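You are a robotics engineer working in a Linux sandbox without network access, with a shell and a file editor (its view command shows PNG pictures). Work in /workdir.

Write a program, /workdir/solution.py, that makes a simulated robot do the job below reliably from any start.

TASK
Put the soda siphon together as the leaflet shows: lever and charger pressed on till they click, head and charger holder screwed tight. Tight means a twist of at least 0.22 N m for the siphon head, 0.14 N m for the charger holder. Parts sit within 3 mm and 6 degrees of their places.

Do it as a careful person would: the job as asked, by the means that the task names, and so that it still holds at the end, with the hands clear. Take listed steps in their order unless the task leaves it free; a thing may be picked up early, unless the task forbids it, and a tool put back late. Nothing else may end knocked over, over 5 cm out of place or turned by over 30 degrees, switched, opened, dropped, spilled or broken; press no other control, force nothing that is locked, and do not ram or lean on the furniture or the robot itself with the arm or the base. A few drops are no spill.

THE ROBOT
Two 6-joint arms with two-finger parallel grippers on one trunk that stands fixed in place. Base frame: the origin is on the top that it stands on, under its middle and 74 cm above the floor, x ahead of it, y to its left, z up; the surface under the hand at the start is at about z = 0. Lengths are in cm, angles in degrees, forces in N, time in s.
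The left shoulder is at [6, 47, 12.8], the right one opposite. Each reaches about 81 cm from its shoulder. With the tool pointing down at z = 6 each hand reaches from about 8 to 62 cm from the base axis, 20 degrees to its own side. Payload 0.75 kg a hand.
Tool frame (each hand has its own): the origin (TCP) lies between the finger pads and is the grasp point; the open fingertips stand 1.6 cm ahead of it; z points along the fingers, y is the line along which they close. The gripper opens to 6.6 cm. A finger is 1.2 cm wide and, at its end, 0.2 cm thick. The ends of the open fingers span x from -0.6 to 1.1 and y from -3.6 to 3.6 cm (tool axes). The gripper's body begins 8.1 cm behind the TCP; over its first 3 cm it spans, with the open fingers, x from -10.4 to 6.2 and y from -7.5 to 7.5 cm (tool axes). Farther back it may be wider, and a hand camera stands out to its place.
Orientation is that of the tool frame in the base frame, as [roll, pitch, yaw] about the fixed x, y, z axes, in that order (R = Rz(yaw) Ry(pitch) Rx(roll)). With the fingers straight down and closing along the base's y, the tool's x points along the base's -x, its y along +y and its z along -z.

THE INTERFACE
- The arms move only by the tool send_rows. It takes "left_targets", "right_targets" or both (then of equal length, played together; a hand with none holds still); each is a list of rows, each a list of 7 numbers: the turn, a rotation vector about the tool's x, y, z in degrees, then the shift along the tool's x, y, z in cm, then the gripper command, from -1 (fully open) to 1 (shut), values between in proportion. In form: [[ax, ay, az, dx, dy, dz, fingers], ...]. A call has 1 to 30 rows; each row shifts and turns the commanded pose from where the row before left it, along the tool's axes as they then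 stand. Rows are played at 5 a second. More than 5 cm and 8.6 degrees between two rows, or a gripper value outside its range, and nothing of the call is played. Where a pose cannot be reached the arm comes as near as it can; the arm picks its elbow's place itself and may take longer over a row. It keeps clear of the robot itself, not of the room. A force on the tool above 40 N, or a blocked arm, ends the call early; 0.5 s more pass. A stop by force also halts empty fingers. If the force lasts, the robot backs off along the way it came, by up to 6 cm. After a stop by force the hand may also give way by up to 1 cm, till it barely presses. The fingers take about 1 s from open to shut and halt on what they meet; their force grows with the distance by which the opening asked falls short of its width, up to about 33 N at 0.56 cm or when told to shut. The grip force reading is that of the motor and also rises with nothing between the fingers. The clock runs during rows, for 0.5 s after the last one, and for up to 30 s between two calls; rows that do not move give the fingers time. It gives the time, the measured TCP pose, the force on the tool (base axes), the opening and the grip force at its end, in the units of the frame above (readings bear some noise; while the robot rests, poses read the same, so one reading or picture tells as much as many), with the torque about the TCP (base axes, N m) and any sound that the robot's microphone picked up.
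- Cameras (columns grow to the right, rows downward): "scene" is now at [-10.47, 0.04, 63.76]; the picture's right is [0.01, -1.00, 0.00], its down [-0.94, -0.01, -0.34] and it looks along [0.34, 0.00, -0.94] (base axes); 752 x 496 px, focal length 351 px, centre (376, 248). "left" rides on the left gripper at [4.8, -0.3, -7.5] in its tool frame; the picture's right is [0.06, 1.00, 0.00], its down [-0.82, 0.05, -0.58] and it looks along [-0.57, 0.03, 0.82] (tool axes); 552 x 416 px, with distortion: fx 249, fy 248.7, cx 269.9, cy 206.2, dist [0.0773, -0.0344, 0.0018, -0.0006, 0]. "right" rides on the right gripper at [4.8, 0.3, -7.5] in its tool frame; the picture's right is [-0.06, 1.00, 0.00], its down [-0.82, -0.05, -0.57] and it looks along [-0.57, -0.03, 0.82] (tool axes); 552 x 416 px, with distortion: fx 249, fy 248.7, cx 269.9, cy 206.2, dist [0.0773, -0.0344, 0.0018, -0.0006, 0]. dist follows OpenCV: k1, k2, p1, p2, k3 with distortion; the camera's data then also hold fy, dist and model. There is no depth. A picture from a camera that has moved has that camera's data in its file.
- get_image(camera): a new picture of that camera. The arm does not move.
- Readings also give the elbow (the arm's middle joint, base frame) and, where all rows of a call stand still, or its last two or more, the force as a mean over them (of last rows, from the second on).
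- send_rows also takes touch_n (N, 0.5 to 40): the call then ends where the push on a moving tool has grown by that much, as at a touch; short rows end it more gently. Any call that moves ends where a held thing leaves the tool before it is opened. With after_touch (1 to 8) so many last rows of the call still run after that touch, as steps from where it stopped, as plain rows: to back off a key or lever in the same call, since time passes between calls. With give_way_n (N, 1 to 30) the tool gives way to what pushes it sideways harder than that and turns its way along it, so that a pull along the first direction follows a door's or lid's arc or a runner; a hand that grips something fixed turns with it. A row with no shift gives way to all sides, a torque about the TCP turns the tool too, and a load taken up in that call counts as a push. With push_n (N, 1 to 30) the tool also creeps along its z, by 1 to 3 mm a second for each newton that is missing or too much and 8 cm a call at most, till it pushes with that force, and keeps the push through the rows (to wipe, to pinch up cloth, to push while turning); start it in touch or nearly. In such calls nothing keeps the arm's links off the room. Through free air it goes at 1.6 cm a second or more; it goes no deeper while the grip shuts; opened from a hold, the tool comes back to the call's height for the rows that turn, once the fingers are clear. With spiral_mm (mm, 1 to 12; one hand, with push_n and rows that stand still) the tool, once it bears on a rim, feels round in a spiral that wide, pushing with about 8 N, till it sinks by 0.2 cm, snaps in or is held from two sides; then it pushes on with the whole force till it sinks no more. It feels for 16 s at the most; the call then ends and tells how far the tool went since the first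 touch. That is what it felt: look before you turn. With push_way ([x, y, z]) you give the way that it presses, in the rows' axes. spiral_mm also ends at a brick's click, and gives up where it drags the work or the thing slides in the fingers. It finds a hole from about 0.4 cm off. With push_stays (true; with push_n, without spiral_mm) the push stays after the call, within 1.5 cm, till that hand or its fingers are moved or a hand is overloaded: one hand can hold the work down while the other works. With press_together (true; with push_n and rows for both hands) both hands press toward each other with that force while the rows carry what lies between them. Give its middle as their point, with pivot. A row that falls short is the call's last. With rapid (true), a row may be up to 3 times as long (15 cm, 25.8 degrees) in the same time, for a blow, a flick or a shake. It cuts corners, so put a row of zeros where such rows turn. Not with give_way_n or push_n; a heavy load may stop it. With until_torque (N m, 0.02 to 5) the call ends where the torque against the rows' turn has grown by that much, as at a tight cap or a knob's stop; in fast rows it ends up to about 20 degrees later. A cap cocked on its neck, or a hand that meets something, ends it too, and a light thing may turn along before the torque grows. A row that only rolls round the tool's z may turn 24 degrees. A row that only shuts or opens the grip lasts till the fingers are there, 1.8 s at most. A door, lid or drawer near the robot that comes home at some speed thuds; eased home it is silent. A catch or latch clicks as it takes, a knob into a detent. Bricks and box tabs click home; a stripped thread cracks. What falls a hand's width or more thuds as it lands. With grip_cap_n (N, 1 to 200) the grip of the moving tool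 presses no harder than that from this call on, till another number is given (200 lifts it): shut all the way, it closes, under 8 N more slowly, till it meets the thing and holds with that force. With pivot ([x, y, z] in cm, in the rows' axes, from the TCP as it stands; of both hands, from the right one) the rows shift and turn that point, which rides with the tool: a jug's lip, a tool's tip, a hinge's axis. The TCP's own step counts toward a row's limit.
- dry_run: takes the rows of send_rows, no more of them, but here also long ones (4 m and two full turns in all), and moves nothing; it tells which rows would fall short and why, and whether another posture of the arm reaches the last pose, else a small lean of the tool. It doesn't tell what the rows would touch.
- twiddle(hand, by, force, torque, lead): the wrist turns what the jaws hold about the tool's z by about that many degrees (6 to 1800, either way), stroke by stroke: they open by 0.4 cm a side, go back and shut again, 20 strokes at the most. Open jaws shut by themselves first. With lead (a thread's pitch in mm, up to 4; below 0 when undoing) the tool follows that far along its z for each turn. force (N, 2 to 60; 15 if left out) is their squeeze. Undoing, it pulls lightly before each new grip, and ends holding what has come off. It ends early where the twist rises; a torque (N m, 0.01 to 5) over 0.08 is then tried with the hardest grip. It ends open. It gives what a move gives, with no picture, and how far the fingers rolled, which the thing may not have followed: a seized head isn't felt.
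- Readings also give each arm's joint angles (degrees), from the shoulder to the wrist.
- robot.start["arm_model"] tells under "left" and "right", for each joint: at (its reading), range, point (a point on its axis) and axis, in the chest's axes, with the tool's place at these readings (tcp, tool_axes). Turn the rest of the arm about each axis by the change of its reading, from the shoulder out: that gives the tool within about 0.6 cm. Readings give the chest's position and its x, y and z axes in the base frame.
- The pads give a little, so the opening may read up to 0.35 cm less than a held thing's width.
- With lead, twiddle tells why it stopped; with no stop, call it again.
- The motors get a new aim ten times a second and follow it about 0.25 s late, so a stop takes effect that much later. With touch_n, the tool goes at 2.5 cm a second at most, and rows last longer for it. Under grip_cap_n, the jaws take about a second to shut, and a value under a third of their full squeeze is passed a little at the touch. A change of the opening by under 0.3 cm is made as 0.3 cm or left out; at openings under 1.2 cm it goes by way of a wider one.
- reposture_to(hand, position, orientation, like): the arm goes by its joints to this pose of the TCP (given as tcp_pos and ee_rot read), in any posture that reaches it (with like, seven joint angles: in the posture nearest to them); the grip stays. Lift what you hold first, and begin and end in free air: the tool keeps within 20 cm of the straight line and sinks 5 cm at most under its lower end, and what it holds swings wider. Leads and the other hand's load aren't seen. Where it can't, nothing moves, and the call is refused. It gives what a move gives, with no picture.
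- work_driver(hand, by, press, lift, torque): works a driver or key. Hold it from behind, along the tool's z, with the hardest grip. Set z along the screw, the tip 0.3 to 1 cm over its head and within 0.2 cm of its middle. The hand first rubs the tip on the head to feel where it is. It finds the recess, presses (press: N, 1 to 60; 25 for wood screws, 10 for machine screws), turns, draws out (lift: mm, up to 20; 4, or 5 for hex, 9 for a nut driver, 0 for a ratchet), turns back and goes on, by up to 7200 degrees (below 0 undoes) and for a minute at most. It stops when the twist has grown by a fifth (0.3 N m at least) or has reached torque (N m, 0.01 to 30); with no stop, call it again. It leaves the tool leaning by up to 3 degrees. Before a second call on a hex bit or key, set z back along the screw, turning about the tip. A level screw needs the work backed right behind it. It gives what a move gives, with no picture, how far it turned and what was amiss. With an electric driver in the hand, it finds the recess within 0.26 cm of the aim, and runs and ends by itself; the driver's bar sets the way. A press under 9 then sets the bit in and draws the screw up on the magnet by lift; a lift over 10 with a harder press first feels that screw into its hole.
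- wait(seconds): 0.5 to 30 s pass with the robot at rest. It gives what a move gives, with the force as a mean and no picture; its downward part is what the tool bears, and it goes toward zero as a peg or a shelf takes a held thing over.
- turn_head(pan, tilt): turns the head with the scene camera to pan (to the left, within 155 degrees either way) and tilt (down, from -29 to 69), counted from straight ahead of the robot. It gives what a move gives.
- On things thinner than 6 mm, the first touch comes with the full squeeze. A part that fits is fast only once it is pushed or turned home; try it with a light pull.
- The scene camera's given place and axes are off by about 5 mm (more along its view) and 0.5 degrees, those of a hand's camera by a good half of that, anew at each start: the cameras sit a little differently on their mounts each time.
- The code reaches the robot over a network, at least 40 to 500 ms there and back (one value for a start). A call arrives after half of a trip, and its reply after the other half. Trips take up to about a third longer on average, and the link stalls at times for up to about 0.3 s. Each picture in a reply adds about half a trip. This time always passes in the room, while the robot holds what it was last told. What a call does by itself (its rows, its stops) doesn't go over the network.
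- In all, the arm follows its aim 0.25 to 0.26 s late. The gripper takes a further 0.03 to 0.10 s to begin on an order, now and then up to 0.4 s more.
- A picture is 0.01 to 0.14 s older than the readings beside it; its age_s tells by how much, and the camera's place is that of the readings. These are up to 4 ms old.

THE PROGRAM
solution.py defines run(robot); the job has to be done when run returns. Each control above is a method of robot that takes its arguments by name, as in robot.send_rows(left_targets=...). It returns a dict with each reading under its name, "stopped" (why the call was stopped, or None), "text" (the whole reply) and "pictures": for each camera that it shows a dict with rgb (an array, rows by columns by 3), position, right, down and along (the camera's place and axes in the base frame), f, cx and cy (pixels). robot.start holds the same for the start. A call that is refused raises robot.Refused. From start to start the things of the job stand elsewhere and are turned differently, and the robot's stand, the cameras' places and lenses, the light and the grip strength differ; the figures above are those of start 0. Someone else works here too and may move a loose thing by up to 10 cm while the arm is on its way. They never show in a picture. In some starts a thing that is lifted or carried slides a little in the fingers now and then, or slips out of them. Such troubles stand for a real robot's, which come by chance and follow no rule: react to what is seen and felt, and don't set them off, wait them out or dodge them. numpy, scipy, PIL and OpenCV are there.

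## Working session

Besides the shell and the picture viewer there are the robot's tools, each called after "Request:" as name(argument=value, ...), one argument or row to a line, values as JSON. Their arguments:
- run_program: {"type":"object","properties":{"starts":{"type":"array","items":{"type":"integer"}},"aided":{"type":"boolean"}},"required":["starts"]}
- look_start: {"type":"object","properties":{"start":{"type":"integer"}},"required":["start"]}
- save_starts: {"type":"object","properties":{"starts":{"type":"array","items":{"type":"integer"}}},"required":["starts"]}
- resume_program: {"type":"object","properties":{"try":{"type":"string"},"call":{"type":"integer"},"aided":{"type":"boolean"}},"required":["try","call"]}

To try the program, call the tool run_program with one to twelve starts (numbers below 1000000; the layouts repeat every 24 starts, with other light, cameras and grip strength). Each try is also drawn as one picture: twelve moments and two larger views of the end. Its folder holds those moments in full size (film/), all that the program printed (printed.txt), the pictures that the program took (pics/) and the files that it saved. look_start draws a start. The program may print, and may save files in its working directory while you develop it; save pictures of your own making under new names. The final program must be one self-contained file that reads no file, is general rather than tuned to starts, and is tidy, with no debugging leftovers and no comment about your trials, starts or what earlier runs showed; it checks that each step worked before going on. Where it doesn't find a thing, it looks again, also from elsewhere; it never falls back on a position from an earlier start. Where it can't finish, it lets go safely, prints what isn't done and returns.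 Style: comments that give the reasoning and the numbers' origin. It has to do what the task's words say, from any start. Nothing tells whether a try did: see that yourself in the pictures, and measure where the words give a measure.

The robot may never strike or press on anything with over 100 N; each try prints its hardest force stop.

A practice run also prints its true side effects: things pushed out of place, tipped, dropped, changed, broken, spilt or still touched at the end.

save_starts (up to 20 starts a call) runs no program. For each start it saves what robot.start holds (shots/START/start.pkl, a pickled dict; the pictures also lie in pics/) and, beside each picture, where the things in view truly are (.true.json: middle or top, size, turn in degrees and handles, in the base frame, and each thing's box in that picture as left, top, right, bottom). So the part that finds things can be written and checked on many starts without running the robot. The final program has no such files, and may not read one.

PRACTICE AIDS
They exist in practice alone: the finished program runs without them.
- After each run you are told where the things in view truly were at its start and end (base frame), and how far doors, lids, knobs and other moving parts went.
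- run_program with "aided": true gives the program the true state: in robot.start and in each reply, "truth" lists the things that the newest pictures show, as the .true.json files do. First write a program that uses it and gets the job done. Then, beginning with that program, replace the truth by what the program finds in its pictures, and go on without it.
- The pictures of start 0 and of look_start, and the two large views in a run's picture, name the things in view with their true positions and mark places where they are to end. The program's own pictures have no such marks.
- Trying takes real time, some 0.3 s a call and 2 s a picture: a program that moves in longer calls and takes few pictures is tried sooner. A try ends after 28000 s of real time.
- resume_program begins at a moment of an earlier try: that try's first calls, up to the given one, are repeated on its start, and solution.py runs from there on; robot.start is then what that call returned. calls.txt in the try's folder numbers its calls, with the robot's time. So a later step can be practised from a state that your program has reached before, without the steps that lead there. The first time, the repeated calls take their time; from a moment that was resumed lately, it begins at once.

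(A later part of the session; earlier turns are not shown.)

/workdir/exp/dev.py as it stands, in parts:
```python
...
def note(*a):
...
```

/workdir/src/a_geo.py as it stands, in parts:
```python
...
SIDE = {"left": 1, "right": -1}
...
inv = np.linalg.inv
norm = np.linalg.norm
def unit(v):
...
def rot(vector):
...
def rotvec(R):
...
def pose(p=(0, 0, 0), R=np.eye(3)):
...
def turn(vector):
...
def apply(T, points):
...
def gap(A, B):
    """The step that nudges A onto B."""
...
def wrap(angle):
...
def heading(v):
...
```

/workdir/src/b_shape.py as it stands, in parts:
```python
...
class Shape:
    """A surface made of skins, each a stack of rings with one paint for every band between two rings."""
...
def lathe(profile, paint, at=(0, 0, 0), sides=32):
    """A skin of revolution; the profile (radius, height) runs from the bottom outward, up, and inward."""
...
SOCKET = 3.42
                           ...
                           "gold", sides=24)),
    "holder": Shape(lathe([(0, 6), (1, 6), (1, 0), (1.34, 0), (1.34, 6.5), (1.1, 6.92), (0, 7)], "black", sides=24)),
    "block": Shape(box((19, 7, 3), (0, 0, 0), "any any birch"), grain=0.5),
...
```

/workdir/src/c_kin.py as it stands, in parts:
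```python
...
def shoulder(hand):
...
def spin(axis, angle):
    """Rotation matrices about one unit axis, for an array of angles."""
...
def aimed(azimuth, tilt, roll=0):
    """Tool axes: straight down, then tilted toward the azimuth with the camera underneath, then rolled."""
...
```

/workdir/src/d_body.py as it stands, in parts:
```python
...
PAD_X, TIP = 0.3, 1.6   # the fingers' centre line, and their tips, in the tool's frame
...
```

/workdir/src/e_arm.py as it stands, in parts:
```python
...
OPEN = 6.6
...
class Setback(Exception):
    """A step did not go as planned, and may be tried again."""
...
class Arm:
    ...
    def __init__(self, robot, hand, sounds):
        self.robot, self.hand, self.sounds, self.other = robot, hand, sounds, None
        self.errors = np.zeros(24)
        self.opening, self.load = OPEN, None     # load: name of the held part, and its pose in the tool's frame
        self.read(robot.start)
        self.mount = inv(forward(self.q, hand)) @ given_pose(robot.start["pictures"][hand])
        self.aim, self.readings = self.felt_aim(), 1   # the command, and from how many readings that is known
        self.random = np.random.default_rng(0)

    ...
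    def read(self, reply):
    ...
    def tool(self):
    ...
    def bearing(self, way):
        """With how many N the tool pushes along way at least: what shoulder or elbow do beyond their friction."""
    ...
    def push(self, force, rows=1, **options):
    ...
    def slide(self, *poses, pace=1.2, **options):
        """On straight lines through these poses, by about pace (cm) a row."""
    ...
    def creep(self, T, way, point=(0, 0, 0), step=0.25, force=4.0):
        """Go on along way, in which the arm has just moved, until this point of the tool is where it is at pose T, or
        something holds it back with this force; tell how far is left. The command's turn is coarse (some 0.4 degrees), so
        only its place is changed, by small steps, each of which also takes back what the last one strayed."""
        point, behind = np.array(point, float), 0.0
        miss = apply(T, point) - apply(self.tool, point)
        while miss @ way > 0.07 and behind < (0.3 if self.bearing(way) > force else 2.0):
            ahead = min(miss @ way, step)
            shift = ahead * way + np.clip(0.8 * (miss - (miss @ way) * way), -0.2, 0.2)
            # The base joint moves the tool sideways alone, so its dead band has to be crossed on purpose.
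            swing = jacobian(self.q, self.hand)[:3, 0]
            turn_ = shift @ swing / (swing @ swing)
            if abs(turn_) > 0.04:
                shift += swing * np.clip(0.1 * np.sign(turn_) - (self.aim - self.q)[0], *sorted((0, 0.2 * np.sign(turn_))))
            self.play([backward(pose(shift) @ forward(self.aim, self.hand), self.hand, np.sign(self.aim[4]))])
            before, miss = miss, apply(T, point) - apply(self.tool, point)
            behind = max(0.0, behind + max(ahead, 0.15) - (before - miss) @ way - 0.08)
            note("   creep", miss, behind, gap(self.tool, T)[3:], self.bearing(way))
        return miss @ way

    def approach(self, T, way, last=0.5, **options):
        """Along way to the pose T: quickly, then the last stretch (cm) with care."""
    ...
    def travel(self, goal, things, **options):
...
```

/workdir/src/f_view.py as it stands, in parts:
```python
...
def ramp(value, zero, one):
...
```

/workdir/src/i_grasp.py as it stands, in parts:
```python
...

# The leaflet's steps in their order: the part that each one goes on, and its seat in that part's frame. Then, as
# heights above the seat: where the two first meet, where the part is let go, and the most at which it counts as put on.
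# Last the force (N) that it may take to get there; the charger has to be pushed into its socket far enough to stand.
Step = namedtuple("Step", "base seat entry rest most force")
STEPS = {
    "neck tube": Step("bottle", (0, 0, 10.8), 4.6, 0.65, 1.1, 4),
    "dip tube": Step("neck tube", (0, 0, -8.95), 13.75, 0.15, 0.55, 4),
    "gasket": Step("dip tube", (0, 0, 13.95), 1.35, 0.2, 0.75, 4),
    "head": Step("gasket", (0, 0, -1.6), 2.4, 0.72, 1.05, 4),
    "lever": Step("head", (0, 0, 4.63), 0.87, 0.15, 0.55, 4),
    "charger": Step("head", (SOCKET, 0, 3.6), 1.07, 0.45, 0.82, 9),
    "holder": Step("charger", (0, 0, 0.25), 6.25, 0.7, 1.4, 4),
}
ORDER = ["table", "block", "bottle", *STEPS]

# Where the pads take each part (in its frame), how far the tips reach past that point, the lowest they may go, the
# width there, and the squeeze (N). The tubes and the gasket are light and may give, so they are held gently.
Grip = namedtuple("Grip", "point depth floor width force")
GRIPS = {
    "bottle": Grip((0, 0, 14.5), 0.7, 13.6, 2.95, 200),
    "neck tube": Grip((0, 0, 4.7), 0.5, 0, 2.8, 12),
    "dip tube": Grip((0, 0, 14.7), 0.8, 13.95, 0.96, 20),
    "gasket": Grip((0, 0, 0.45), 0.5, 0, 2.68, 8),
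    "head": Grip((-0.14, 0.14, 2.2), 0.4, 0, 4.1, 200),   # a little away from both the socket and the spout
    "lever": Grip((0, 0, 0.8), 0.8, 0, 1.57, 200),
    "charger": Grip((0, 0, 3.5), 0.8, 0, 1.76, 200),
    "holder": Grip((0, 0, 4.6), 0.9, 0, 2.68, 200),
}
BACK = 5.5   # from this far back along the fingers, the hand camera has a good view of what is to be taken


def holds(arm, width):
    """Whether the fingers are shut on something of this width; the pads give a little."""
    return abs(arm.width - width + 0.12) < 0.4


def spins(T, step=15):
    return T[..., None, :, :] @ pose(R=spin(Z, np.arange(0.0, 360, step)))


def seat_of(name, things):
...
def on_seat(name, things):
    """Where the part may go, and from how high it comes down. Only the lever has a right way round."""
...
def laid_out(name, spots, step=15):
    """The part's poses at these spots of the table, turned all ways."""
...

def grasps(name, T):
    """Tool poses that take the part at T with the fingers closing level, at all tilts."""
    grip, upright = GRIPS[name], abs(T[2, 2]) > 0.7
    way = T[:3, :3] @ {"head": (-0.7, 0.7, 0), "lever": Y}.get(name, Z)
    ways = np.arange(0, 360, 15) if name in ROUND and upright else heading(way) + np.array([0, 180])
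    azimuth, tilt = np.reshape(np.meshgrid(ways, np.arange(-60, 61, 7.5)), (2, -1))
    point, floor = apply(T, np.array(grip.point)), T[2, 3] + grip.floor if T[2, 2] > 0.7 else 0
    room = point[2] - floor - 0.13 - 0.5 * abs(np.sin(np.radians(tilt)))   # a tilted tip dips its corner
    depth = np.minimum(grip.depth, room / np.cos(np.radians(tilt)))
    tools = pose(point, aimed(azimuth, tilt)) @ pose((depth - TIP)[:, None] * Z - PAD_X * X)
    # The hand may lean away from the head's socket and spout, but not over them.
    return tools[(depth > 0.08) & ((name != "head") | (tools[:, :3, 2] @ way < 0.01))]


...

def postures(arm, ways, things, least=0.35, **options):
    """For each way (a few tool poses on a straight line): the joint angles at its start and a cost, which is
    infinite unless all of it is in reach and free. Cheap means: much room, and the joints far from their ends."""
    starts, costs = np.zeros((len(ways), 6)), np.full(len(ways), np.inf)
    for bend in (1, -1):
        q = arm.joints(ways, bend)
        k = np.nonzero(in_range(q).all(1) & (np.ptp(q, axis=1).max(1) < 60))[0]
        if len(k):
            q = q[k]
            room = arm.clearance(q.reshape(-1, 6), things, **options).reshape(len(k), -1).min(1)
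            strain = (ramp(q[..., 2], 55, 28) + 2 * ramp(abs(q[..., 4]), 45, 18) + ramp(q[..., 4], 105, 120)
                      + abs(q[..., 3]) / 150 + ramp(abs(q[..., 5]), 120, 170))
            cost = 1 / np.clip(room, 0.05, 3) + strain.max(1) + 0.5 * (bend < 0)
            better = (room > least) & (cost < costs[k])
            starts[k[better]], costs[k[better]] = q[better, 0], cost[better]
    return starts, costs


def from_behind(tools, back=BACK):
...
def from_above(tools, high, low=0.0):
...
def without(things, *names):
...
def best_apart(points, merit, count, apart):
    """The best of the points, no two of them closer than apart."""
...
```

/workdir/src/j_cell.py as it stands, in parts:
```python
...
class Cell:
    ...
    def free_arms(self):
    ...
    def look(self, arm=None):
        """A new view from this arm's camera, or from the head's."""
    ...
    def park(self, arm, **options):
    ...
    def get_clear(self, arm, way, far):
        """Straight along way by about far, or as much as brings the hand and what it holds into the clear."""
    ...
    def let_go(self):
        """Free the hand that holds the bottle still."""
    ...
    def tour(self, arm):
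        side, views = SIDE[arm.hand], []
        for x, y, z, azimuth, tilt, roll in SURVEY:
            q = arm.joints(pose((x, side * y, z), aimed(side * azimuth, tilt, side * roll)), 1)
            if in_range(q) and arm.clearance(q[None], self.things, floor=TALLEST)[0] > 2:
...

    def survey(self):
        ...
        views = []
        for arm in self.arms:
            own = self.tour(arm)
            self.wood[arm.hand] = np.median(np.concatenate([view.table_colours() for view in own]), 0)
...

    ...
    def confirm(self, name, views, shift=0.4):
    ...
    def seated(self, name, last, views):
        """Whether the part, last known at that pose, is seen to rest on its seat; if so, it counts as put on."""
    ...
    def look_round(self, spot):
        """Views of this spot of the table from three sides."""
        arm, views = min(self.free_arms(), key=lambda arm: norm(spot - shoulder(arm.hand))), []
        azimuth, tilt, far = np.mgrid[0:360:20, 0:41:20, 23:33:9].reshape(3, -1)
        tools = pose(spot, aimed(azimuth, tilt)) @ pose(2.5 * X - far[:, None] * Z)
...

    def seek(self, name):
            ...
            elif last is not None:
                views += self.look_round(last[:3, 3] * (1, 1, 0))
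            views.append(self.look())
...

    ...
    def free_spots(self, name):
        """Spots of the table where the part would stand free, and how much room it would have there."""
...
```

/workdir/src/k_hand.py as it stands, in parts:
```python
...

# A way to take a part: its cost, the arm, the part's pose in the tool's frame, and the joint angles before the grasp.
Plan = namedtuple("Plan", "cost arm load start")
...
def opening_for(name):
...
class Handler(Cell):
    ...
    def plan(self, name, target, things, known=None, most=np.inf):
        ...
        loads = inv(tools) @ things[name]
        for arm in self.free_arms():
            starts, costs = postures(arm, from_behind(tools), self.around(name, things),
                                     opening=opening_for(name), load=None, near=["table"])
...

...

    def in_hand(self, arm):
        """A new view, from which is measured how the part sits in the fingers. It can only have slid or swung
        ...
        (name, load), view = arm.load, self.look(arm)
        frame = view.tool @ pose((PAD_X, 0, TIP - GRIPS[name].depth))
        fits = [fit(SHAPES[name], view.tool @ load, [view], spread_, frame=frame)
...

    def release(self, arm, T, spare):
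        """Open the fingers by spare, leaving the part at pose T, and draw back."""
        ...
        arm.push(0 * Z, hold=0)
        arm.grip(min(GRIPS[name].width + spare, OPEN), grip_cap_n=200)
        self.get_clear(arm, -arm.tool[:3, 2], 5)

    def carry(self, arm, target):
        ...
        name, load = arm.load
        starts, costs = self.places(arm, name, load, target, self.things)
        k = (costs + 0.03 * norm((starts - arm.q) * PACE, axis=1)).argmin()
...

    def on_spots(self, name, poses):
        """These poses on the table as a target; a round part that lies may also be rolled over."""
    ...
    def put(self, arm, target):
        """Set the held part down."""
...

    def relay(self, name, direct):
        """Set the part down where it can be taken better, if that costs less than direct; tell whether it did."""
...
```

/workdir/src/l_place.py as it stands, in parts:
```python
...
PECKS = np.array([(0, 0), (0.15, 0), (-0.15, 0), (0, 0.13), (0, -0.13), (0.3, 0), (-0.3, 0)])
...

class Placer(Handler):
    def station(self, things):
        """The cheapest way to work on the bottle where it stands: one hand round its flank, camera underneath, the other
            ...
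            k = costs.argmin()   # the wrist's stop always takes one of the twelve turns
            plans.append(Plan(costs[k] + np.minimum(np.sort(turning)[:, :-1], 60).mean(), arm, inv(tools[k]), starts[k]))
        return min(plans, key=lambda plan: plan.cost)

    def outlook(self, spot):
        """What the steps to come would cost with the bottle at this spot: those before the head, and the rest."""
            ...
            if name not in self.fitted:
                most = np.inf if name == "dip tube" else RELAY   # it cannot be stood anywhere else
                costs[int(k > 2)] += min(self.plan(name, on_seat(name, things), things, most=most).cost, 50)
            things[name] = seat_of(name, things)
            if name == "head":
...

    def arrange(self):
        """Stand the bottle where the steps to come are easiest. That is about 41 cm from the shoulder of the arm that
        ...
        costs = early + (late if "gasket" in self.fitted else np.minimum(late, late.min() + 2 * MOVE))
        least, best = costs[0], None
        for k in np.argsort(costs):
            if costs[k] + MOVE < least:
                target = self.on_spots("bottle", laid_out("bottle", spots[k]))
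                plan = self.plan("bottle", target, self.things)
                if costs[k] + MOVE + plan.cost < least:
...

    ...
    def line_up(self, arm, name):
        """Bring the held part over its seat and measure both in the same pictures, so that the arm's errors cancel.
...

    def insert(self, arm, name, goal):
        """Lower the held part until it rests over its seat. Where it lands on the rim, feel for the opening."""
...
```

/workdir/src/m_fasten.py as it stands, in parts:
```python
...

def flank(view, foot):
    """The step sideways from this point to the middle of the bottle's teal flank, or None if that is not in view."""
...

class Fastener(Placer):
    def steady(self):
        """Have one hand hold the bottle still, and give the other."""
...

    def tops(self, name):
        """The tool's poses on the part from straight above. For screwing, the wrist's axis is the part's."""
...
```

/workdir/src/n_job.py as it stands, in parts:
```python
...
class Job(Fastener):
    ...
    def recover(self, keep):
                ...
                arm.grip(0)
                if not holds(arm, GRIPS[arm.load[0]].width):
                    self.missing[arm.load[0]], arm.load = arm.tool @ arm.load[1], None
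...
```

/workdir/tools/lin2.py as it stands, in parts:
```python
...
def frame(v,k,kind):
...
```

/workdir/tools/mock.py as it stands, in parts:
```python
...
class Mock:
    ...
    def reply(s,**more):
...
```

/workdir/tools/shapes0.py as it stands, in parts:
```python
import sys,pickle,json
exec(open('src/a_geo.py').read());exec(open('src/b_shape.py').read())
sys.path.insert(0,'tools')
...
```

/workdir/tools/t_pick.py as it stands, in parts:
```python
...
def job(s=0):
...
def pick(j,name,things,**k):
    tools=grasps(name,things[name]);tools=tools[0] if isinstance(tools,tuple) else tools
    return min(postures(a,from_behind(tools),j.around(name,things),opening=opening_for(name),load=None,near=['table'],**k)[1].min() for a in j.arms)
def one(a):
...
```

View /workdir/view/p.png

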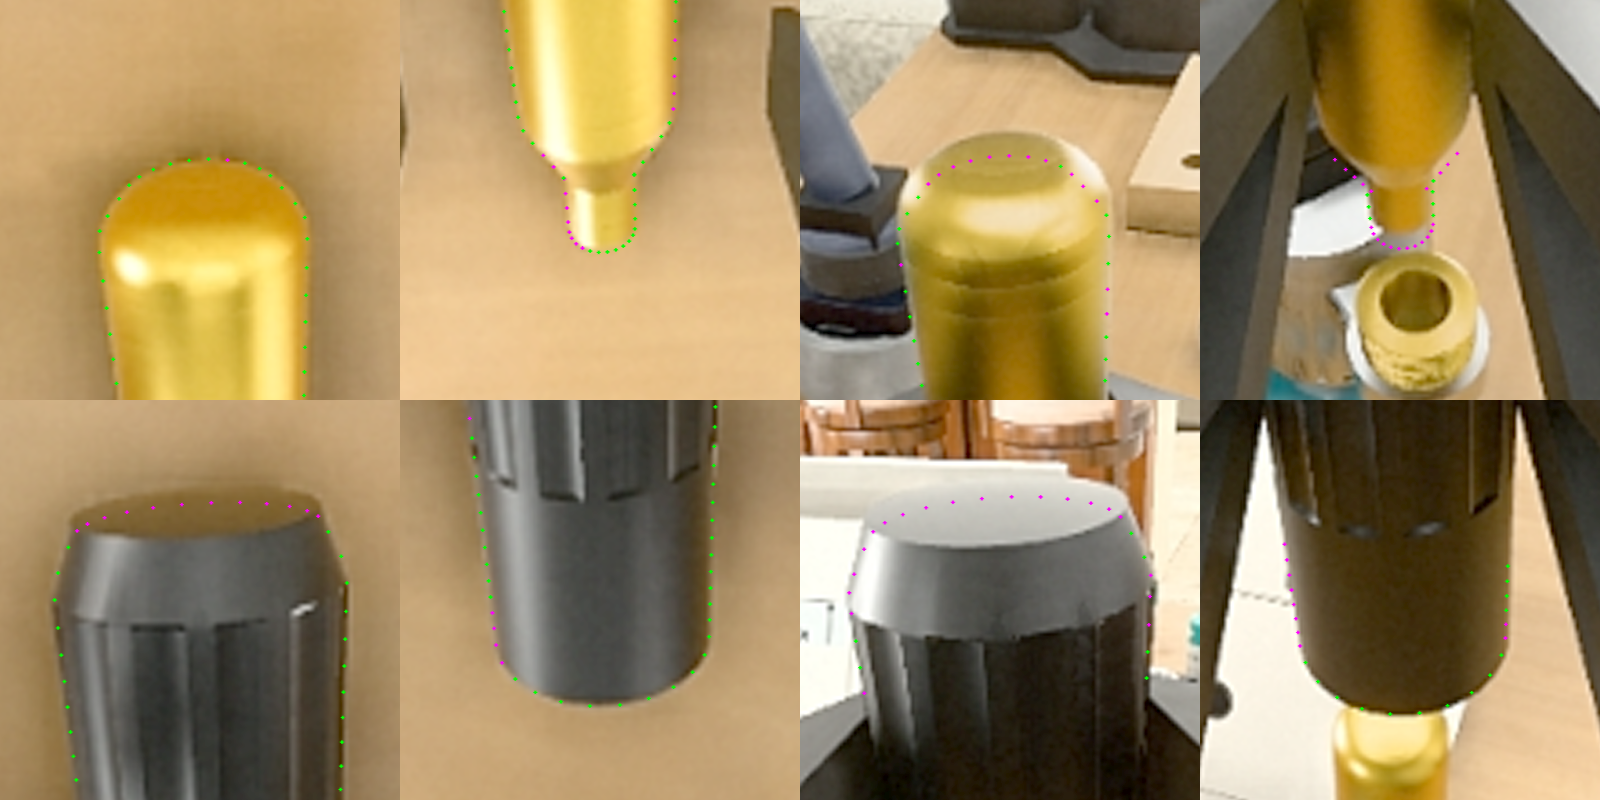

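```bash
cd /workdir && python3 - <<'EOF'
import re
def sub(path, old, new, count=1):
    s = open(path).read()
    assert s.count(old) >= 1, (path, old)
    assert count == 0 or s.count(old) == count, (path, old, s.count(old))
    open(path, 'w').write(s.replace(old, new))

sub('src/b_shape.py', '''    "holder": Shape(lathe([(0, 6), (1, 6), (1, 0), (1.34, 0), (1.34, 6.5), (1.1, 6.92), (0, 7)], "black", sides=24)),''',
'''    "holder": Shape(lathe([(0, 6), (1, 6), (1, 0), (1.31, 0), (1.35, 6.45), (1.14, 7), (0, 7)],
                          "black black black black black any", sides=24)),''')

# ---- grasps
s = open('src/i_grasp.py').read()
a, b = s.index('# The leaflet\'s steps'), s.index('def holds(')
s = s[:a] + '''# The leaflet's steps in their order: the part that each one goes on, and its seat in that part's frame. Then, as
# heights above the seat: where the two first meet, where the part is let go, and the most at which it counts as put on.
Step = namedtuple("Step", "base seat entry rest most")
STEPS = {
    "neck tube": Step("bottle", (0, 0, 10.8), 4.6, 0.65, 1.1),
    "dip tube": Step("neck tube", (0, 0, -8.95), 13.75, 0.15, 0.55),
    "gasket": Step("dip tube", (0, 0, 13.95), 1.35, 0.2, 0.75),
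    "head": Step("gasket", (0, 0, -1.6), 2.4, 0.72, 1.05),
    "lever": Step("head", (0, 0, 4.63), 0.87, 0.15, 0.55),
    "charger": Step("head", (SOCKET, 0, 3.6), 1.25, 0.6, 0.95),
    "holder": Step("charger", (0, 0, 0.25), 6.25, 0.7, 1.4),
}
ORDER = ["table", "block", "bottle", *STEPS]

# Where the pads take each part and along which line they close (in its frame; None: any line across its axis), how
# far the tips reach past that point, the lowest they may go, the width there, and the squeeze (N). The tubes and the
# gasket are light and may give, so they are held gently. The head is held a little away from socket and spout.
Grip = namedtuple("Grip", "point across depth floor width force")
GRIPS = {
    "bottle": Grip((0, 0, 14.5), None, 0.7, 13.6, 2.95, 200),
    "neck tube": Grip((0, 0, 4.7), None, 0.5, 0, 2.8, 12),
    "dip tube": Grip((0, 0, 14.7), None, 0.8, 13.95, 0.96, 20),
    "gasket": Grip((0, 0, 0.45), None, 0.5, 0, 2.68, 8),
    "head": Grip((-0.14, 0.14, 2.2), unit(X + Y), 0.4, 0, 4.1, 200),
    "lever": Grip((0, 0, 0.8), X, 0.8, 0, 1.57, 200),
    "charger": Grip((0, 0, 3.5), None, 0.8, 0, 1.76, 200),
    "holder": Grip((0, 0, 4.6), None, 0.9, 0, 2.68, 200),
}
# To bring a part out of a tight spot, it may also be taken by its stem, its handle or an end.
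SPARE = {
    "head": [Grip((0, 0, 5.1), across, 0.4, 4.6, 0.8, 200) for across in (X, Y)],
    "lever": [Grip((0, y, 1.79 - 0.29 * y), X, 0.5, 0, 1.38, 200) for y in (2.3, 3.8)],
    "charger": [GRIPS["charger"]._replace(point=(0, 0, z)) for z in (2.6, 5.4)],
    "holder": [GRIPS["holder"]._replace(point=(0, 0, z)) for z in (1.5, 5.8)],
}
SLACK = 1.2   # the fingers come to a part this much wider than it is; it is found to within 0.2
BACK = 5.5    # from this far back along the fingers, the hand camera has a good view of what is to be taken


''' + s[b:]
a, b = s.index('def grasps('), s.index('def postures(')
s = s[:a] + '''def grasps(name, T, grip, askew=(0,)):
    """Tool poses that take the part at T, at all tilts, and a cost for each. The fingers close level and square to the
    part, or off both by the angles in askew."""
    across = np.cross(Z, T[:3, 2]) if grip.across is None else T[:3, :3] @ grip.across
    ways = np.arange(0, 360, 15) if norm(across) < 0.7 else heading(across) + np.array([90, -90])
    azimuth, tilt, skew, slant = np.reshape(np.meshgrid(ways, np.arange(-60, 61, 7.5), askew, askew), (4, -1))
    point, floor = apply(T, np.array(grip.point)), T[2, 3] + grip.floor if T[2, 2] > 0.7 else 0
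    dip = 0.5 * abs(np.sin(np.radians(tilt))) + (grip.width + SLACK) / 2 * abs(np.sin(np.radians(slant)))
    depth = np.minimum(grip.depth, (point[2] - floor - 0.13 - dip) / np.cos(np.radians(tilt)))   # for the lowest corner
    tools = pose(point, spin(Z, azimuth + skew) @ spin(X, slant) @ aimed(0, tilt))
    tools = tools @ pose((depth - TIP)[:, None] * Z - PAD_X * X)
    keep = depth > 0.08
    if grip is GRIPS["head"]:   # the hand may lean away from socket and spout, but not over them
        keep &= (tools[:, :3, 2] @ T[:3, :3] @ (Y - X) < 0.01) & (skew == 0) & (slant == 0)
    return tools[keep], ((tilt / 30) ** 2 + (abs(skew) + abs(slant)) / 15)[keep]


def liking(name, loads):
    """For putting a part on: a cost for the tool's lean against its axis (positive: camera underneath). Charger and
    holder lie, so they are taken crosswise, with the camera above once they are upright."""
    lean = np.degrees(np.arctan2(-loads[:, 0, 2], -loads[:, 2, 2]))
    cost = (wrap(lean + 70 * (name in ("charger", "holder"))) / 25) ** 2
    if name in ("neck tube", "dip tube", "charger", "holder"):
        cost += 6 * (abs(lean + 33) < 18)   # the camera would look along the part, and not see its end
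    return cost + 6 * (name == "dip tube") * (lean > 23)   # its end would be out of the picture


def squared(grip, load):
    """The part's pose in the tool's frame once the pads have centred and squared it. A round part's turn about its own
    axis is all one, so its y is taken along the fingers' closing."""
    if grip.across is None:
        load = load @ turn((heading(load[1, :3]) - 90) * Z)
    across, point = load[:3, :3] @ (Y if grip.across is None else grip.across), apply(load, np.array(grip.point))
    return pose(point * (1, 0, 1), rot(np.degrees(np.cross(across, Y)) * np.sign(across[1]))) @ pose(-point) @ load


''' + s[b:]
s = s.replace('def postures(arm, ways, things, least=0.35, **options):', 'def postures(arm, ways, things, least=0.25, **options):')
s = s.replace('strain = (ramp(q[..., 2], 55, 28) +', 'strain = (2 * ramp(q[..., 2], 58, 28) +')
open('src/i_grasp.py', 'w').write(s)

# ---- handler
s = open('src/k_hand.py').read()
a, b = s.index('# A way to take a part'), s.index('    def in_hand(')
s = s[:a] + '''# A way to take a part: its cost, the arm, the grip, the part's pose in the tool's frame, and the joint angles before it.
Plan = namedtuple("Plan", "cost arm grip load start")
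RELAY = 9.0   # the cost of setting a part down on the way and taking it anew; a plain transfer costs about 2 in all


class Handler(Cell):
    def around(self, name, things):
        """All but this thing and what rides on it."""
        return without(things, name, *self.fitted * (name == "bottle"))

    def picks(self, name, things, arms, aside=False):
        """The ways to take the part, cheapest first: to put it on, or just to set it aside. Each new attempt at a step
        shuffles them more."""
        spare, found = SPARE.get(name, []) * aside, []
        for rank, grip in enumerate([GRIPS[name]] + spare):
            tools, awkward = grasps(name, things[name], grip, (0, -15, 15) if spare else (0,))
            loads = inv(tools) @ things[name]
            for arm in arms:
                starts, costs = postures(arm, from_behind(tools), self.around(name, things),
                                         opening=grip.width + SLACK, load=None, near=["table"])
                costs += awkward + bool(rank) if aside else liking(name, loads)
                costs += 0.5 * self.attempts * arm.random.random(len(costs))
                found += [Plan(costs[k], arm, grip, loads[k], starts[k]) for k in np.nonzero(costs < np.inf)[0]]
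        return sorted(found, key=lambda pick: pick.cost)

    def places(self, arm, name, grip, load, target, things):
        """Joint angles and costs for bringing the part, held like this, straight down onto each of the target's goals."""
        goals, rise = target
        return postures(arm, from_above(goals @ inv(load), rise, 0.7), self.around(name, things), 0.2,
                        opening=grip.width + 0.8, load=(name, load), near=ORDER[:ORDER.index(name)])

    def plan(self, name, picks, target, things, known=None, most=np.inf):
        """The cheapest of the picks, counting what it costs to put the part on the target with it. That counts as most
        at the most; known keeps such costs for the next call."""
        best, known = Plan(np.inf, None, None, None, None), {} if known is None else known
        for pick in picks:
            if pick.cost + 0.5 < best.cost:
                load = squared(pick.grip, pick.load)
                key = pick.arm.hand, pick.grip.point, *load[:3, :3].round(1).ravel()
                if key not in known:
                    known[key] = min(self.places(pick.arm, name, pick.grip, load, target, things)[1].min(), most)
                if pick.cost + known[key] < best.cost:
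                    best = pick._replace(cost=pick.cost + known[key])
        return best

    def take(self, name, plan):
        grip, arm, views = plan.grip, plan.arm, []
        note("take", name, plan.cost, arm.hand, plan.start, plan.load[:3, 2], grip.point)
        arm.opening = grip.width + SLACK
        arm.travel(plan.start, self.things)
        for back in (2.2, 0.9):
            views.append(self.look(arm))
            self.confirm(name, views)
            arm.slide(self.things[name] @ inv(plan.load) @ pose(-back * Z), free=True)
        if arm.creep(self.things[name] @ inv(plan.load), arm.tool[:3, 2]) > 0.35:
            raise Setback(f"the fingers met something on their way round the {name}")
        load = squared(grip, inv(arm.tool) @ self.things[name])
        arm.grip(0, grip_cap_n=grip.force)
        note("grip", name, arm.width, arm.reply[arm.hand + "_grasp_force"])
        if not holds(arm, grip.width):
            self.missing[name] = self.things[name]
            raise Setback(f"the fingers missed the {name}")
        arm.load, arm.grasp, self.things = (name, load), grip, self.around(name, self.things)
        self.get_clear(arm, Z, 2)
        return arm

''' + s[b:]
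s = s.replace('TIP - GRIPS[name].depth', 'TIP - arm.grasp.depth')
s = s.replace('arm.grip(min(GRIPS[name].width + spare, OPEN), grip_cap_n=200)', 'arm.grip(arm.grasp.width + spare, grip_cap_n=200)')
s = s.replace('self.places(arm, name, load, target, self.things)', 'self.places(arm, name, arm.grasp, load, target, self.things)')
a = s.index('    def relay(')
s = s[:a] + '''    def relay(self, name, arms, direct):
        """Set the part down where one of these arms can take it better, if that costs less than direct; tell whether it
        did."""
        spots, room = self.free_spots(name)
        middle = 12 * X + 0.3 * np.mean([shoulder(arm.hand) for arm in arms], 0) * Y
        spots = best_apart(spots, np.minimum(room, 5) - 0.15 * norm(spots - middle, axis=1), 20, 4.5)
        poses = laid_out(name, spots, 30).reshape(-1, 12 if name in ("neck tube", "gasket") else 1, 4, 4)
        seat, known, onward, best = on_seat(name, self.things), {}, [], None
        for T in poses:
            things = {**self.things, name: T[0]}
            onward.append(self.plan(name, self.picks(name, things, arms), seat, things, known).cost + RELAY - 4)
        picks = self.picks(name, self.things, self.free_arms(), aside=True)
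        for k in np.argsort(onward)[:60]:
            if picks and onward[k] + picks[0].cost + 0.5 < direct:
                target = self.on_spots(name, poses[k])
                plan = self.plan(name, picks[:150], target, self.things)
                if onward[k] + plan.cost < direct:
                    direct, best = onward[k] + plan.cost, (plan, target)
        if best:
            note("relay", name, direct, best[1][0][0, :3, 3])
            self.put(self.take(name, best[0]), best[1])
        return bool(best)
'''
open('src/k_hand.py', 'w').write(s)

sub('src/e_arm.py', '''        self.opening, self.load = OPEN, None     # load: name of the held part, and its pose in the tool's frame
''', '''        self.opening = OPEN
        self.load = self.grasp = None   # the held part's name and its pose in the tool's frame, and by which grip it is held
''')
sub('src/e_arm.py', 'behind < (0.3 if self.bearing(way) > force else 2.0):', 'behind < np.interp(self.bearing(way) - force, (-0.01, 0, 3), (2, 0.3, 0.05)):')
sub('src/n_job.py', 'holds(arm, GRIPS[arm.load[0]].width)', 'holds(arm, arm.grasp.width)')

# ---- cell
sub('src/j_cell.py', '''        side, views = SIDE[arm.hand], []
''', '''        side, views, arm.opening = SIDE[arm.hand], [], OPEN
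''')
sub('src/j_cell.py', '''        """Views of this spot of the table from three sides."""
        arm, views = min(self.free_arms(), key=lambda arm: norm(spot - shoulder(arm.hand))), []
''', '''        """Views of this spot from three sides."""
        arm = min(self.free_arms(), key=lambda arm: norm(spot - shoulder(arm.hand)))
        views, arm.opening = [], OPEN
''')
sub('src/j_cell.py', 'self.look_round(last[:3, 3] * (1, 1, 0))', 'self.look_round(last[:3, 3] * (1, 1, 0) + 6 * Z * (name == "bottle"))')

# ---- placer
f = open('src/m_fasten.py').read()
a, b = f.index('def flank('), f.index('class Fastener')
flank = f[a:b]; f = f[:a] + f[b:]
a, b = f.index('    def steady('), f.index('    def tops(')
steady = f[a:b]; f = f[:a] + f[b:]
open('src/m_fasten.py', 'w').write(f)
s = open('src/l_place.py').read()
s = s.replace('class Placer(', flank + 'class Placer(')
s = s.replace('    def outlook(', steady + '    def outlook(')
s = s.replace('''        for arm in self.arms:
            turning = postures(arm.other, from_above(tops.reshape(-1, 4, 4), 4), loose, opening=5.3)[1].reshape(5, -1)''',
'''        for arm in self.free_arms():
            turning = postures(arm.other, from_above(tops.reshape(-1, 4, 4), 4), loose, opening=5.3, load=None)[1]''')
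s = s.replace('''            plans.append(Plan(costs[k] + np.minimum(np.sort(turning)[:, :-1], 60).mean(), arm, inv(tools[k]), starts[k]))''',
'''            cost = costs[k] + np.minimum(np.sort(turning.reshape(5, -1))[:, :-1], 60).mean()
            plans.append(Plan(cost, arm, None, inv(tools[k]), starts[k]))''')
s = s.replace('''    def outlook(''', '''    def putters(self, name, things):
        """The arms that may put the part on. The charger wedges in its socket, so the bottle is held for it."""
        return [self.station(things).arm.other] if name == "charger" and not self.steadying else self.free_arms()

    def plan_for(self, name, things, most=np.inf):
        return self.plan(name, self.picks(name, things, self.putters(name, things)), on_seat(name, things), things, most=most)

    def outlook(''')
s = s.replace('''                most = np.inf if name == "dip tube" else RELAY   # it cannot be stood anywhere else
                costs[int(k > 2)] += min(self.plan(name, on_seat(name, things), things, most=most).cost, 50)
''', '''                cost = self.plan_for(name, things).cost
                if cost > RELAY and name != "dip tube" and self.picks(name, things, self.arms, aside=True):
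                    cost = RELAY   # only the dip tube cannot be stood anywhere else
                costs[int(k > 2)] += min(cost, 50)
''')
s = s.replace('def plan_for(self, name, things, most=np.inf):', 'def plan_for(self, name, things):').replace('things), things, most=most)', 'things), things)')
s = s.replace('''        least, best = costs[0], None
''', '''        least, best, picks = costs[0], None, self.picks("bottle", self.things, self.arms, aside=True)
''')
s = s.replace('plan = self.plan("bottle", target, self.things)', 'plan = self.plan("bottle", picks, target, self.things)')
a = s.index('    def insert(')
s = s[:a] + '''    def wedge(self, arm):
        """Push the charger into its socket far enough to stand, and tell whether it went. It sinks by 0.15 to 0.4 cm for
        10 N there, and not at all on the rim."""
        heights = []
        for force in (3, 6, 9, 12):
            arm.push(-force * Z)
            heights.append(arm.tool[2, 3])
            note("   wedge", force, arm.bearing(-Z), arm.tool[:3, 3], rotvec((arm.tool @ arm.load[1])[:3, :3] @ spin(Z, -heading((arm.tool @ arm.load[1])[:3, 0]))), self.sounds)
            if heights[0] - heights[-1] > 0.3:
                break
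        return heights[0] - heights[-1] > 0.1

    def insert(self, arm, name, goal):
        """Lower the held part until it rests over its seat. Where it lands on the rim, feel for the opening."""
        step, side = STEPS[name], unit(arm.tool[:3, 1] * (1, 1, 0))
        inside = step.entry - 0.7 if step.entry > 3 else step.rest

        def height():
            return (arm.tool @ arm.load[1] - goal)[2, 3]

        def lower(start, end, shift):
            rim = apply(arm.load[1], max(step.entry - start, 0) * Z)   # the part's point that passes the rim
            arm.approach(pose(end * Z + shift) @ goal @ inv(arm.load[1]), -Z, start - end, point=rim)
            note("lowered", name, shift, height(), gap(goal, arm.tool @ arm.load[1]))

        def entered():
            limit = max(step.most, inside + 0.3)
            if name == "charger" and self.wedge(arm):
                return True
            if height() < limit:
                self.in_hand(arm)   # the rim may have pushed it up in the fingers instead
            return height() < limit

        for shift in PECKS @ np.array([np.cross(side, Z), side]):
            arm.slide(pose((step.entry + 1.5) * Z + shift) @ goal @ inv(arm.load[1]))
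            lower(step.entry + 0.4, inside, shift)
            if entered():
                break
        else:
            raise Setback(f"the {name} does not go in")
        if inside > step.rest:
            lower(step.rest + 0.6, step.rest, 0.5 * shift)
            if height() > step.most:
                raise Setback(f"the {name} sticks on its way down")

    def place(self, name):
        """Put the part on loosely, with whichever hand does it best."""
        arm = next((arm for arm in self.arms if arm.load), None)
        if not arm:
            if not self.arranged and "head" not in self.fitted:
                self.arrange()
            plan = self.plan_for(name, self.things)
            if self.steadying and plan.cost > 6:
                self.let_go()
                plan = self.plan_for(name, self.things)
            if plan.cost > RELAY and name != "dip tube" and self.relay(name, self.putters(name, self.things), plan.cost):
                return
            if not plan.arm:
                self.arranged = False
                raise Setback(f"no grasp brings the {name} to the bottle")
            arm = self.take(name, plan)
        if name == "charger" and not self.steadying:
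            self.park(arm)
            self.steady()
        goal = self.line_up(arm, name)
        self.insert(arm, name, goal)
        self.release(arm, arm.tool @ arm.load[1], 0.9)
        if not self.seated(name, self.things[name], [self.look(arm)]):
            self.missing[name] = self.things[name]
            raise Setback(f"the {name} is not seen on its seat")
        self.arranged &= name != "gasket"
        self.park(arm)
'''
open('src/l_place.py', 'w').write(s)
sub('src/k_hand.py', '''    def plan(self, name, picks, target, things, known=None, most=np.inf):
        """The cheapest of the picks, counting what it costs to put the part on the target with it. That counts as most
        at the most; known keeps such costs for the next call."""''', '''    def plan(self, name, picks, target, things, known=None):
        """The cheapest of the picks, counting what it costs to put the part on the target with it; known keeps such
        costs for the next call."""''')
sub('src/k_hand.py', 'min(self.places(pick.arm, name, pick.grip, load, target, things)[1].min(), most)', 'self.places(pick.arm, name, pick.grip, load, target, things)[1].min()')
sub('tools/t_pick.py', '''    tools=grasps(name,things[name]);tools=tools[0] if isinstance(tools,tuple) else tools
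    return min(postures(a,from_behind(tools),j.around(name,things),opening=opening_for(name),load=None,near=['table'],**k)[1].min() for a in j.arms)''',
'''    p=j.picks(name,things,j.arms) or j.picks(name,things,j.arms,True)
    return p[0].cost if p else np.inf''')
EOF
cat > /tmp/t5.py <<'EOF'
import sys;sys.path.insert(0,'/workdir/tools')
from t_pick import *
j=job()
for s,i,name,c,th in pickle.load(open('/workdir/view/nopick.pkl','rb')):
    t=time.time();p0=j.picks(name,th,j.arms);p=j.picks(name,th,j.arms,True)
    print(s,i,name,len(p0),len(p),p and (round(p[0].cost,1),p[0].grip.point),round(time.time()-t,1))
EOF
export OMP_NUM_THREADS=1 OPENBLAS_NUM_THREADS=1; python3 /tmp/t5.py
```

```text
0 3 head 0 152 (np.float64(1.4), (0, 0, 5.1)) 0.2
0 10 head 0 133 (np.float64(1.5), (0, 0, 5.1)) 0.2
0 18 head 1 150 (np.float64(1.4), (0, 0, 5.1)) 0.2
1 5 head 0 164 (np.float64(1.4), (0, 0, 5.1)) 0.2
2 5 head 0 62 (np.float64(2.1), (0, 0, 5.1)) 0.2
2 11 head 0 128 (np.float64(1.5), (0, 0, 5.1)) 0.2
5 5 lever 0 249 (np.float64(1.6), (0, 3.8, 0.6880000000000002)) 0.3
5 11 lever 0 170 (np.float64(2.7), (0, 0, 0.8)) 0.2
6 1 head 0 106 (np.float64(1.4), (0, 0, 5.1)) 0.1
6 3 head 0 118 (np.float64(1.6), (0, 0, 5.1)) 0.2
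6 4 head 0 129 (np.float64(1.3), (0, 0, 5.1)) 0.2
6 6 head 0 84 (np.float64(1.9), (0, 0, 5.1)) 0.1
6 10 charger 0 145 (np.float64(2.4), (0, 0, 3.5)) 0.5
6 15 head 0 78 (np.float64(1.8), (0, 0, 5.1)) 0.2
6 18 head 0 83 (np.float64(1.7), (0, 0, 5.1)) 0.2
7 1 charger 6 230 (np.float64(2.9), (0, 0, 3.5)) 0.4
7 2 head 0 173 (np.float64(1.4), (0, 0, 5.1)) 0.2
7 5 charger 4 260 (np.float64(2.0), (0, 0, 3.5)) 0.3
8 3 charger 1 152 (np.float64(2.4), (0, 0, 3.5)) 0.3
8 11 head 0 71 (np.float64(1.7), (0, 0, 5.1)) 0.1
9 5 head 8 126 (np.float64(1.3), (0, 0, 5.1)) 0.1
9 10 head 0 73 (np.float64(1.6), (0, 0, 5.1)) 0.1
9 11 lever 0 62 (np.float64(2.1), (0, 0, 0.8)) 0.2
9 13 head 0 59 (np.float64(2.1), (0, 0, 5.1)) 0.1
9 17 charger 0 14 (np.float64(6.1), (0, 0, 5.4)) 0.4
11 4 lever 2 195 (np.float64(1.7), (0, 3.8, 0.6880000000000002)) 0.4
12 2 head 0 66 (np.float64(1.8), (0, 0, 5.1)) 0.2
12 8 head 0 150 (np.float64(1.3), (0, 0, 5.1)) 0.2
12 16 head 0 108 (np.float64(1.3), (0, 0, 5.1)) 0.2
14 3 charger 0 161 (np.float64(2.3), (0, 0, 3.5)) 0.3
14 10 charger 0 132 (np.float64(2.5), (0, 0, 3.5)) 0.3
14 17 head 0 158 (np.float64(1.5), (0, 0, 5.1)) 0.1
15 0 charger 0 42 (np.float64(5.3), (0, 0, 2.6)) 0.4
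15 2 holder 2 140 (np.float64(2.9), (0, 0, 1.5)) 0.3
15 4 charger 0 270 (np.float64(2.3), (0, 0, 3.5)) 0.4
15 12 charger 0 170 (np.float64(3.7), (0, 0, 5.4)) 0.4
15 14 charger 0 4 (np.float64(6.7), (0, 0, 5.4)) 0.6
15 15 charger 11 344 (np.float64(1.9), (0, 0, 3.5)) 0.4
15 18 charger 11 311 (np.float64(2.0), (0, 0, 3.5)) 0.4
16 12 head 0 77 (np.float64(1.7), (0, 0, 5.1)) 0.2
16 15 head 0 77 (np.float64(1.7), (0, 0, 5.1)) 0.3
16 16 head 0 60 (np.float64(2.2), (0, 0, 5.1)) 0.1
16 17 head 0 78 (np.float64(1.7), (0, 0, 5.1)) 0.2
17 2 head 0 235 (np.float64(1.4), (0, 0, 5.1)) 0.2
17 8 charger 0 47 (np.float64(2.2), (0, 0, 3.5)) 0.4
18 10 lever 1 16 (np.float64(4.5), (0, 0, 0.8)) 0.4
19 1 holder 0 140 (np.float64(4.1), (0, 0, 1.5)) 0.6
19 5 charger 0 195 (np.float64(2.5), (0, 0, 3.5)) 0.4
19 9 charger 0 281 (np.float64(2.0), (0, 0, 3.5)) 0.5
19 17 holder 2 137 (np.float64(3.8), (0, 0, 5.8)) 0.7
20 5 lever 0 2 (np.float64(7.1), (0, 3.8, 0.6880000000000002)) 0.6
21 5 holder 0 69 (np.float64(3.2), (0, 0, 1.5)) 0.5
22 13 lever 16 457 (np.float64(1.5), (0, 3.8, 0.6880000000000002)) 0.4
```

```bash
cd /workdir; ls; wc -l src/*.py tools/*.py exp/dev.py; cat tools/build.sh; cat exp/dev.py
```

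```text
__pycache__
bak
exp
pics
runs
shots
solution.py
src
start0
tools
view
    66 src/a_geo.py
   120 src/b_shape.py
    93 src/c_kin.py
   118 src/d_body.py
   285 src/e_arm.py
   213 src/f_view.py
   121 src/g_find.py
    91 src/h_calib.py
   139 src/i_grasp.py
   211 src/j_cell.py
   148 src/k_hand.py
   223 src/l_place.py
   127 src/m_fasten.py
    82 src/n_job.py
    97 tools/ba.py
    19 tools/cal5.py
    10 tools/calls.py
    72 tools/epi.py
    44 tools/gauge.py
    43 tools/geo.py
    39 tools/grip.py
    43 tools/harvest.py
    17 tools/hv.py
    16 tools/idp.py
    19 tools/idq.py
    44 tools/kinfit.py
    23 tools/lag.py
    17 tools/lag2.py
    21 tools/lib.py
    35 tools/lin.py
    28 tools/lin2.py
    16 tools/maps.py
    54 tools/mock.py
    11 tools/nopick.py
    21 tools/off.py
    11 tools/pics.py
    16 tools/plot.py
    25 tools/replay.py
    18 tools/servo.py
    37 tools/servo2.py
    44 tools/shapes0.py
    57 tools/shapes1.py
    15 tools/sheet.py
    10 tools/shown.py
    44 tools/t_find.py
    45 tools/t_job.py
    15 tools/t_leaf.py
    36 tools/t_pick.py
    25 tools/t_plan.py
     7 tools/tab.py
    88 exp/dev.py
  3219 total
#!/bin/bash
# usage: build.sh [extra files]
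cd /workdir; cat src/*.py "$@" > solution.py; python3 -m py_compile solution.py && wc -l solution.py


import pickle, os, traceback
np.set_printoptions(precision=2, suppress=True, linewidth=200)
LOG, SHOWN, REC = [], [], []


def note(*a):
    LOG.append(f"{len(REC[0].calls) + REC[0].base - 1 if REC else 0:3d} " + " ".join(f"{x:.2f}" if isinstance(x, float) else str(x) for x in a))


def show(view, name, T, things=(), wanted=True, sz=200):
    if not wanted: return
    shape = SHAPES[name]
    held, view.held = view.held, [h for h in view.held if h[0] is not shape]
    P, u, n, l, p = view.outline(shape, T, things)
    view.held = held
    H, W = view.rgb.shape[:2]
    w = u if len(u) > 5 and name != "bottle" else view.project(apply(T, shape.mid[shape.mid[:, 2] > shape.mid[:, 2].max() - 3]))
    lo, hi = np.clip(w.min(0), 0, [W, H]), np.clip(w.max(0), 0, [W, H])
    c, k = (lo + hi) / 2, sz / ((hi - lo).max() * 1.3 + 30)
    A = np.array([[k, 0, sz / 2 - k * c[0]], [0, k, sz / 2 - k * c[1]]])
    im = cv2.warpAffine(view.rgb[..., ::-1], A, (sz, sz), flags=cv2.INTER_CUBIC)
    if len(u):
        off, sure = view.edges(u, n, p, 1.5)
        for q, g in zip(u @ A[:, :2].T + A[:, 2], sure * ramp(abs(off), 1.6, .6)):
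            cv2.circle(im, tuple((q * 16).astype(int)), 12, (0, 255, 0) if g > .4 else (255, 0, 255), -1, cv2.LINE_AA, 4)
    label = f"{len(REC[0].calls) + REC[0].base - 1 if REC else 0} {name}"
    cv2.putText(im, label, (3, 13), 0, 0.45, (0, 0, 0), 3); cv2.putText(im, label, (3, 13), 0, 0.45, (0, 255, 255), 1)
    SHOWN.append(im)


class Rec:
    def __init__(s, robot):
        s._r = robot; s.start = robot.start; s.Refused = robot.Refused; s.calls = [('start', {}, robot.start)]; s.base = 0; REC[:] = [s]

    def __getattr__(s, n):
        f = getattr(s._r, n)
        def g(**k):
            r = f(**k); s.calls.append((n, k, r))
            odd = [l for l in r.get("text", "").split("\n") if l and not l.startswith(("time", "left", "right", "chest", "head pan", "picture"))]
            if odd and n != "get_image":
                note("TEXT", odd, [k for k in r if not k.startswith(("time", "left", "right", "chest", "head pan", "picture", "text", "stopped"))])
            return r
        return g

    def dump(s):
        pickle.dump(s.calls, open('calls.pkl', 'wb'))
        open('log.txt', 'w').write("\n".join(LOG) + "\n")
        pickle.dump([cv2.imencode('.jpg', im)[1] for im in SHOWN], open('shown.pkl', 'wb'))


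def save(job, tag):
    n = len(REC[0].calls) + REC[0].base - 1
    note("SAVE", tag)
    state = {k: v for k, v in job.__dict__.items() if k not in ("robot", "arms")}
    state = {k: ("ARM", v.hand) if isinstance(v, Arm) else v for k, v in state.items()}
    pickle.dump((n, state, [{k: v for k, v in a.__dict__.items() if k not in ("robot", "other")} for a in job.arms]), open(f"state_{tag}.pkl", "wb"))


def load(robot, path, call=None):
    n, state, arms = pickle.load(open(path, "rb"))
    job = Job.__new__(Job)
    job.robot, job.arms = robot, tuple(Arm.__new__(Arm) for _ in arms)
    for a, d, o in zip(job.arms, arms, job.arms[::-1]):
        a.__dict__.update({'readings': 1, **d}, robot=robot, other=o)
    for a in job.arms: a.sounds = state.get("sounds", [])
    job.__dict__.update({k: job.arms[v[1] == "right"] if isinstance(v, tuple) and len(v) == 2 and isinstance(v[0], str) and v[0] == "ARM" else v for k, v in state.items()})
    robot.base = call or n
    if call:
        for a in job.arms:
            a.read(robot.start)
            a.aim, a.readings = a.felt_aim(), 1
    return job


main = run


def run(robot):
    robot = Rec(robot)
    try:
        main(robot)
    except Exception:
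        note(traceback.format_exc())
        print(traceback.format_exc()[-400:])
    finally:
        robot.dump()
```

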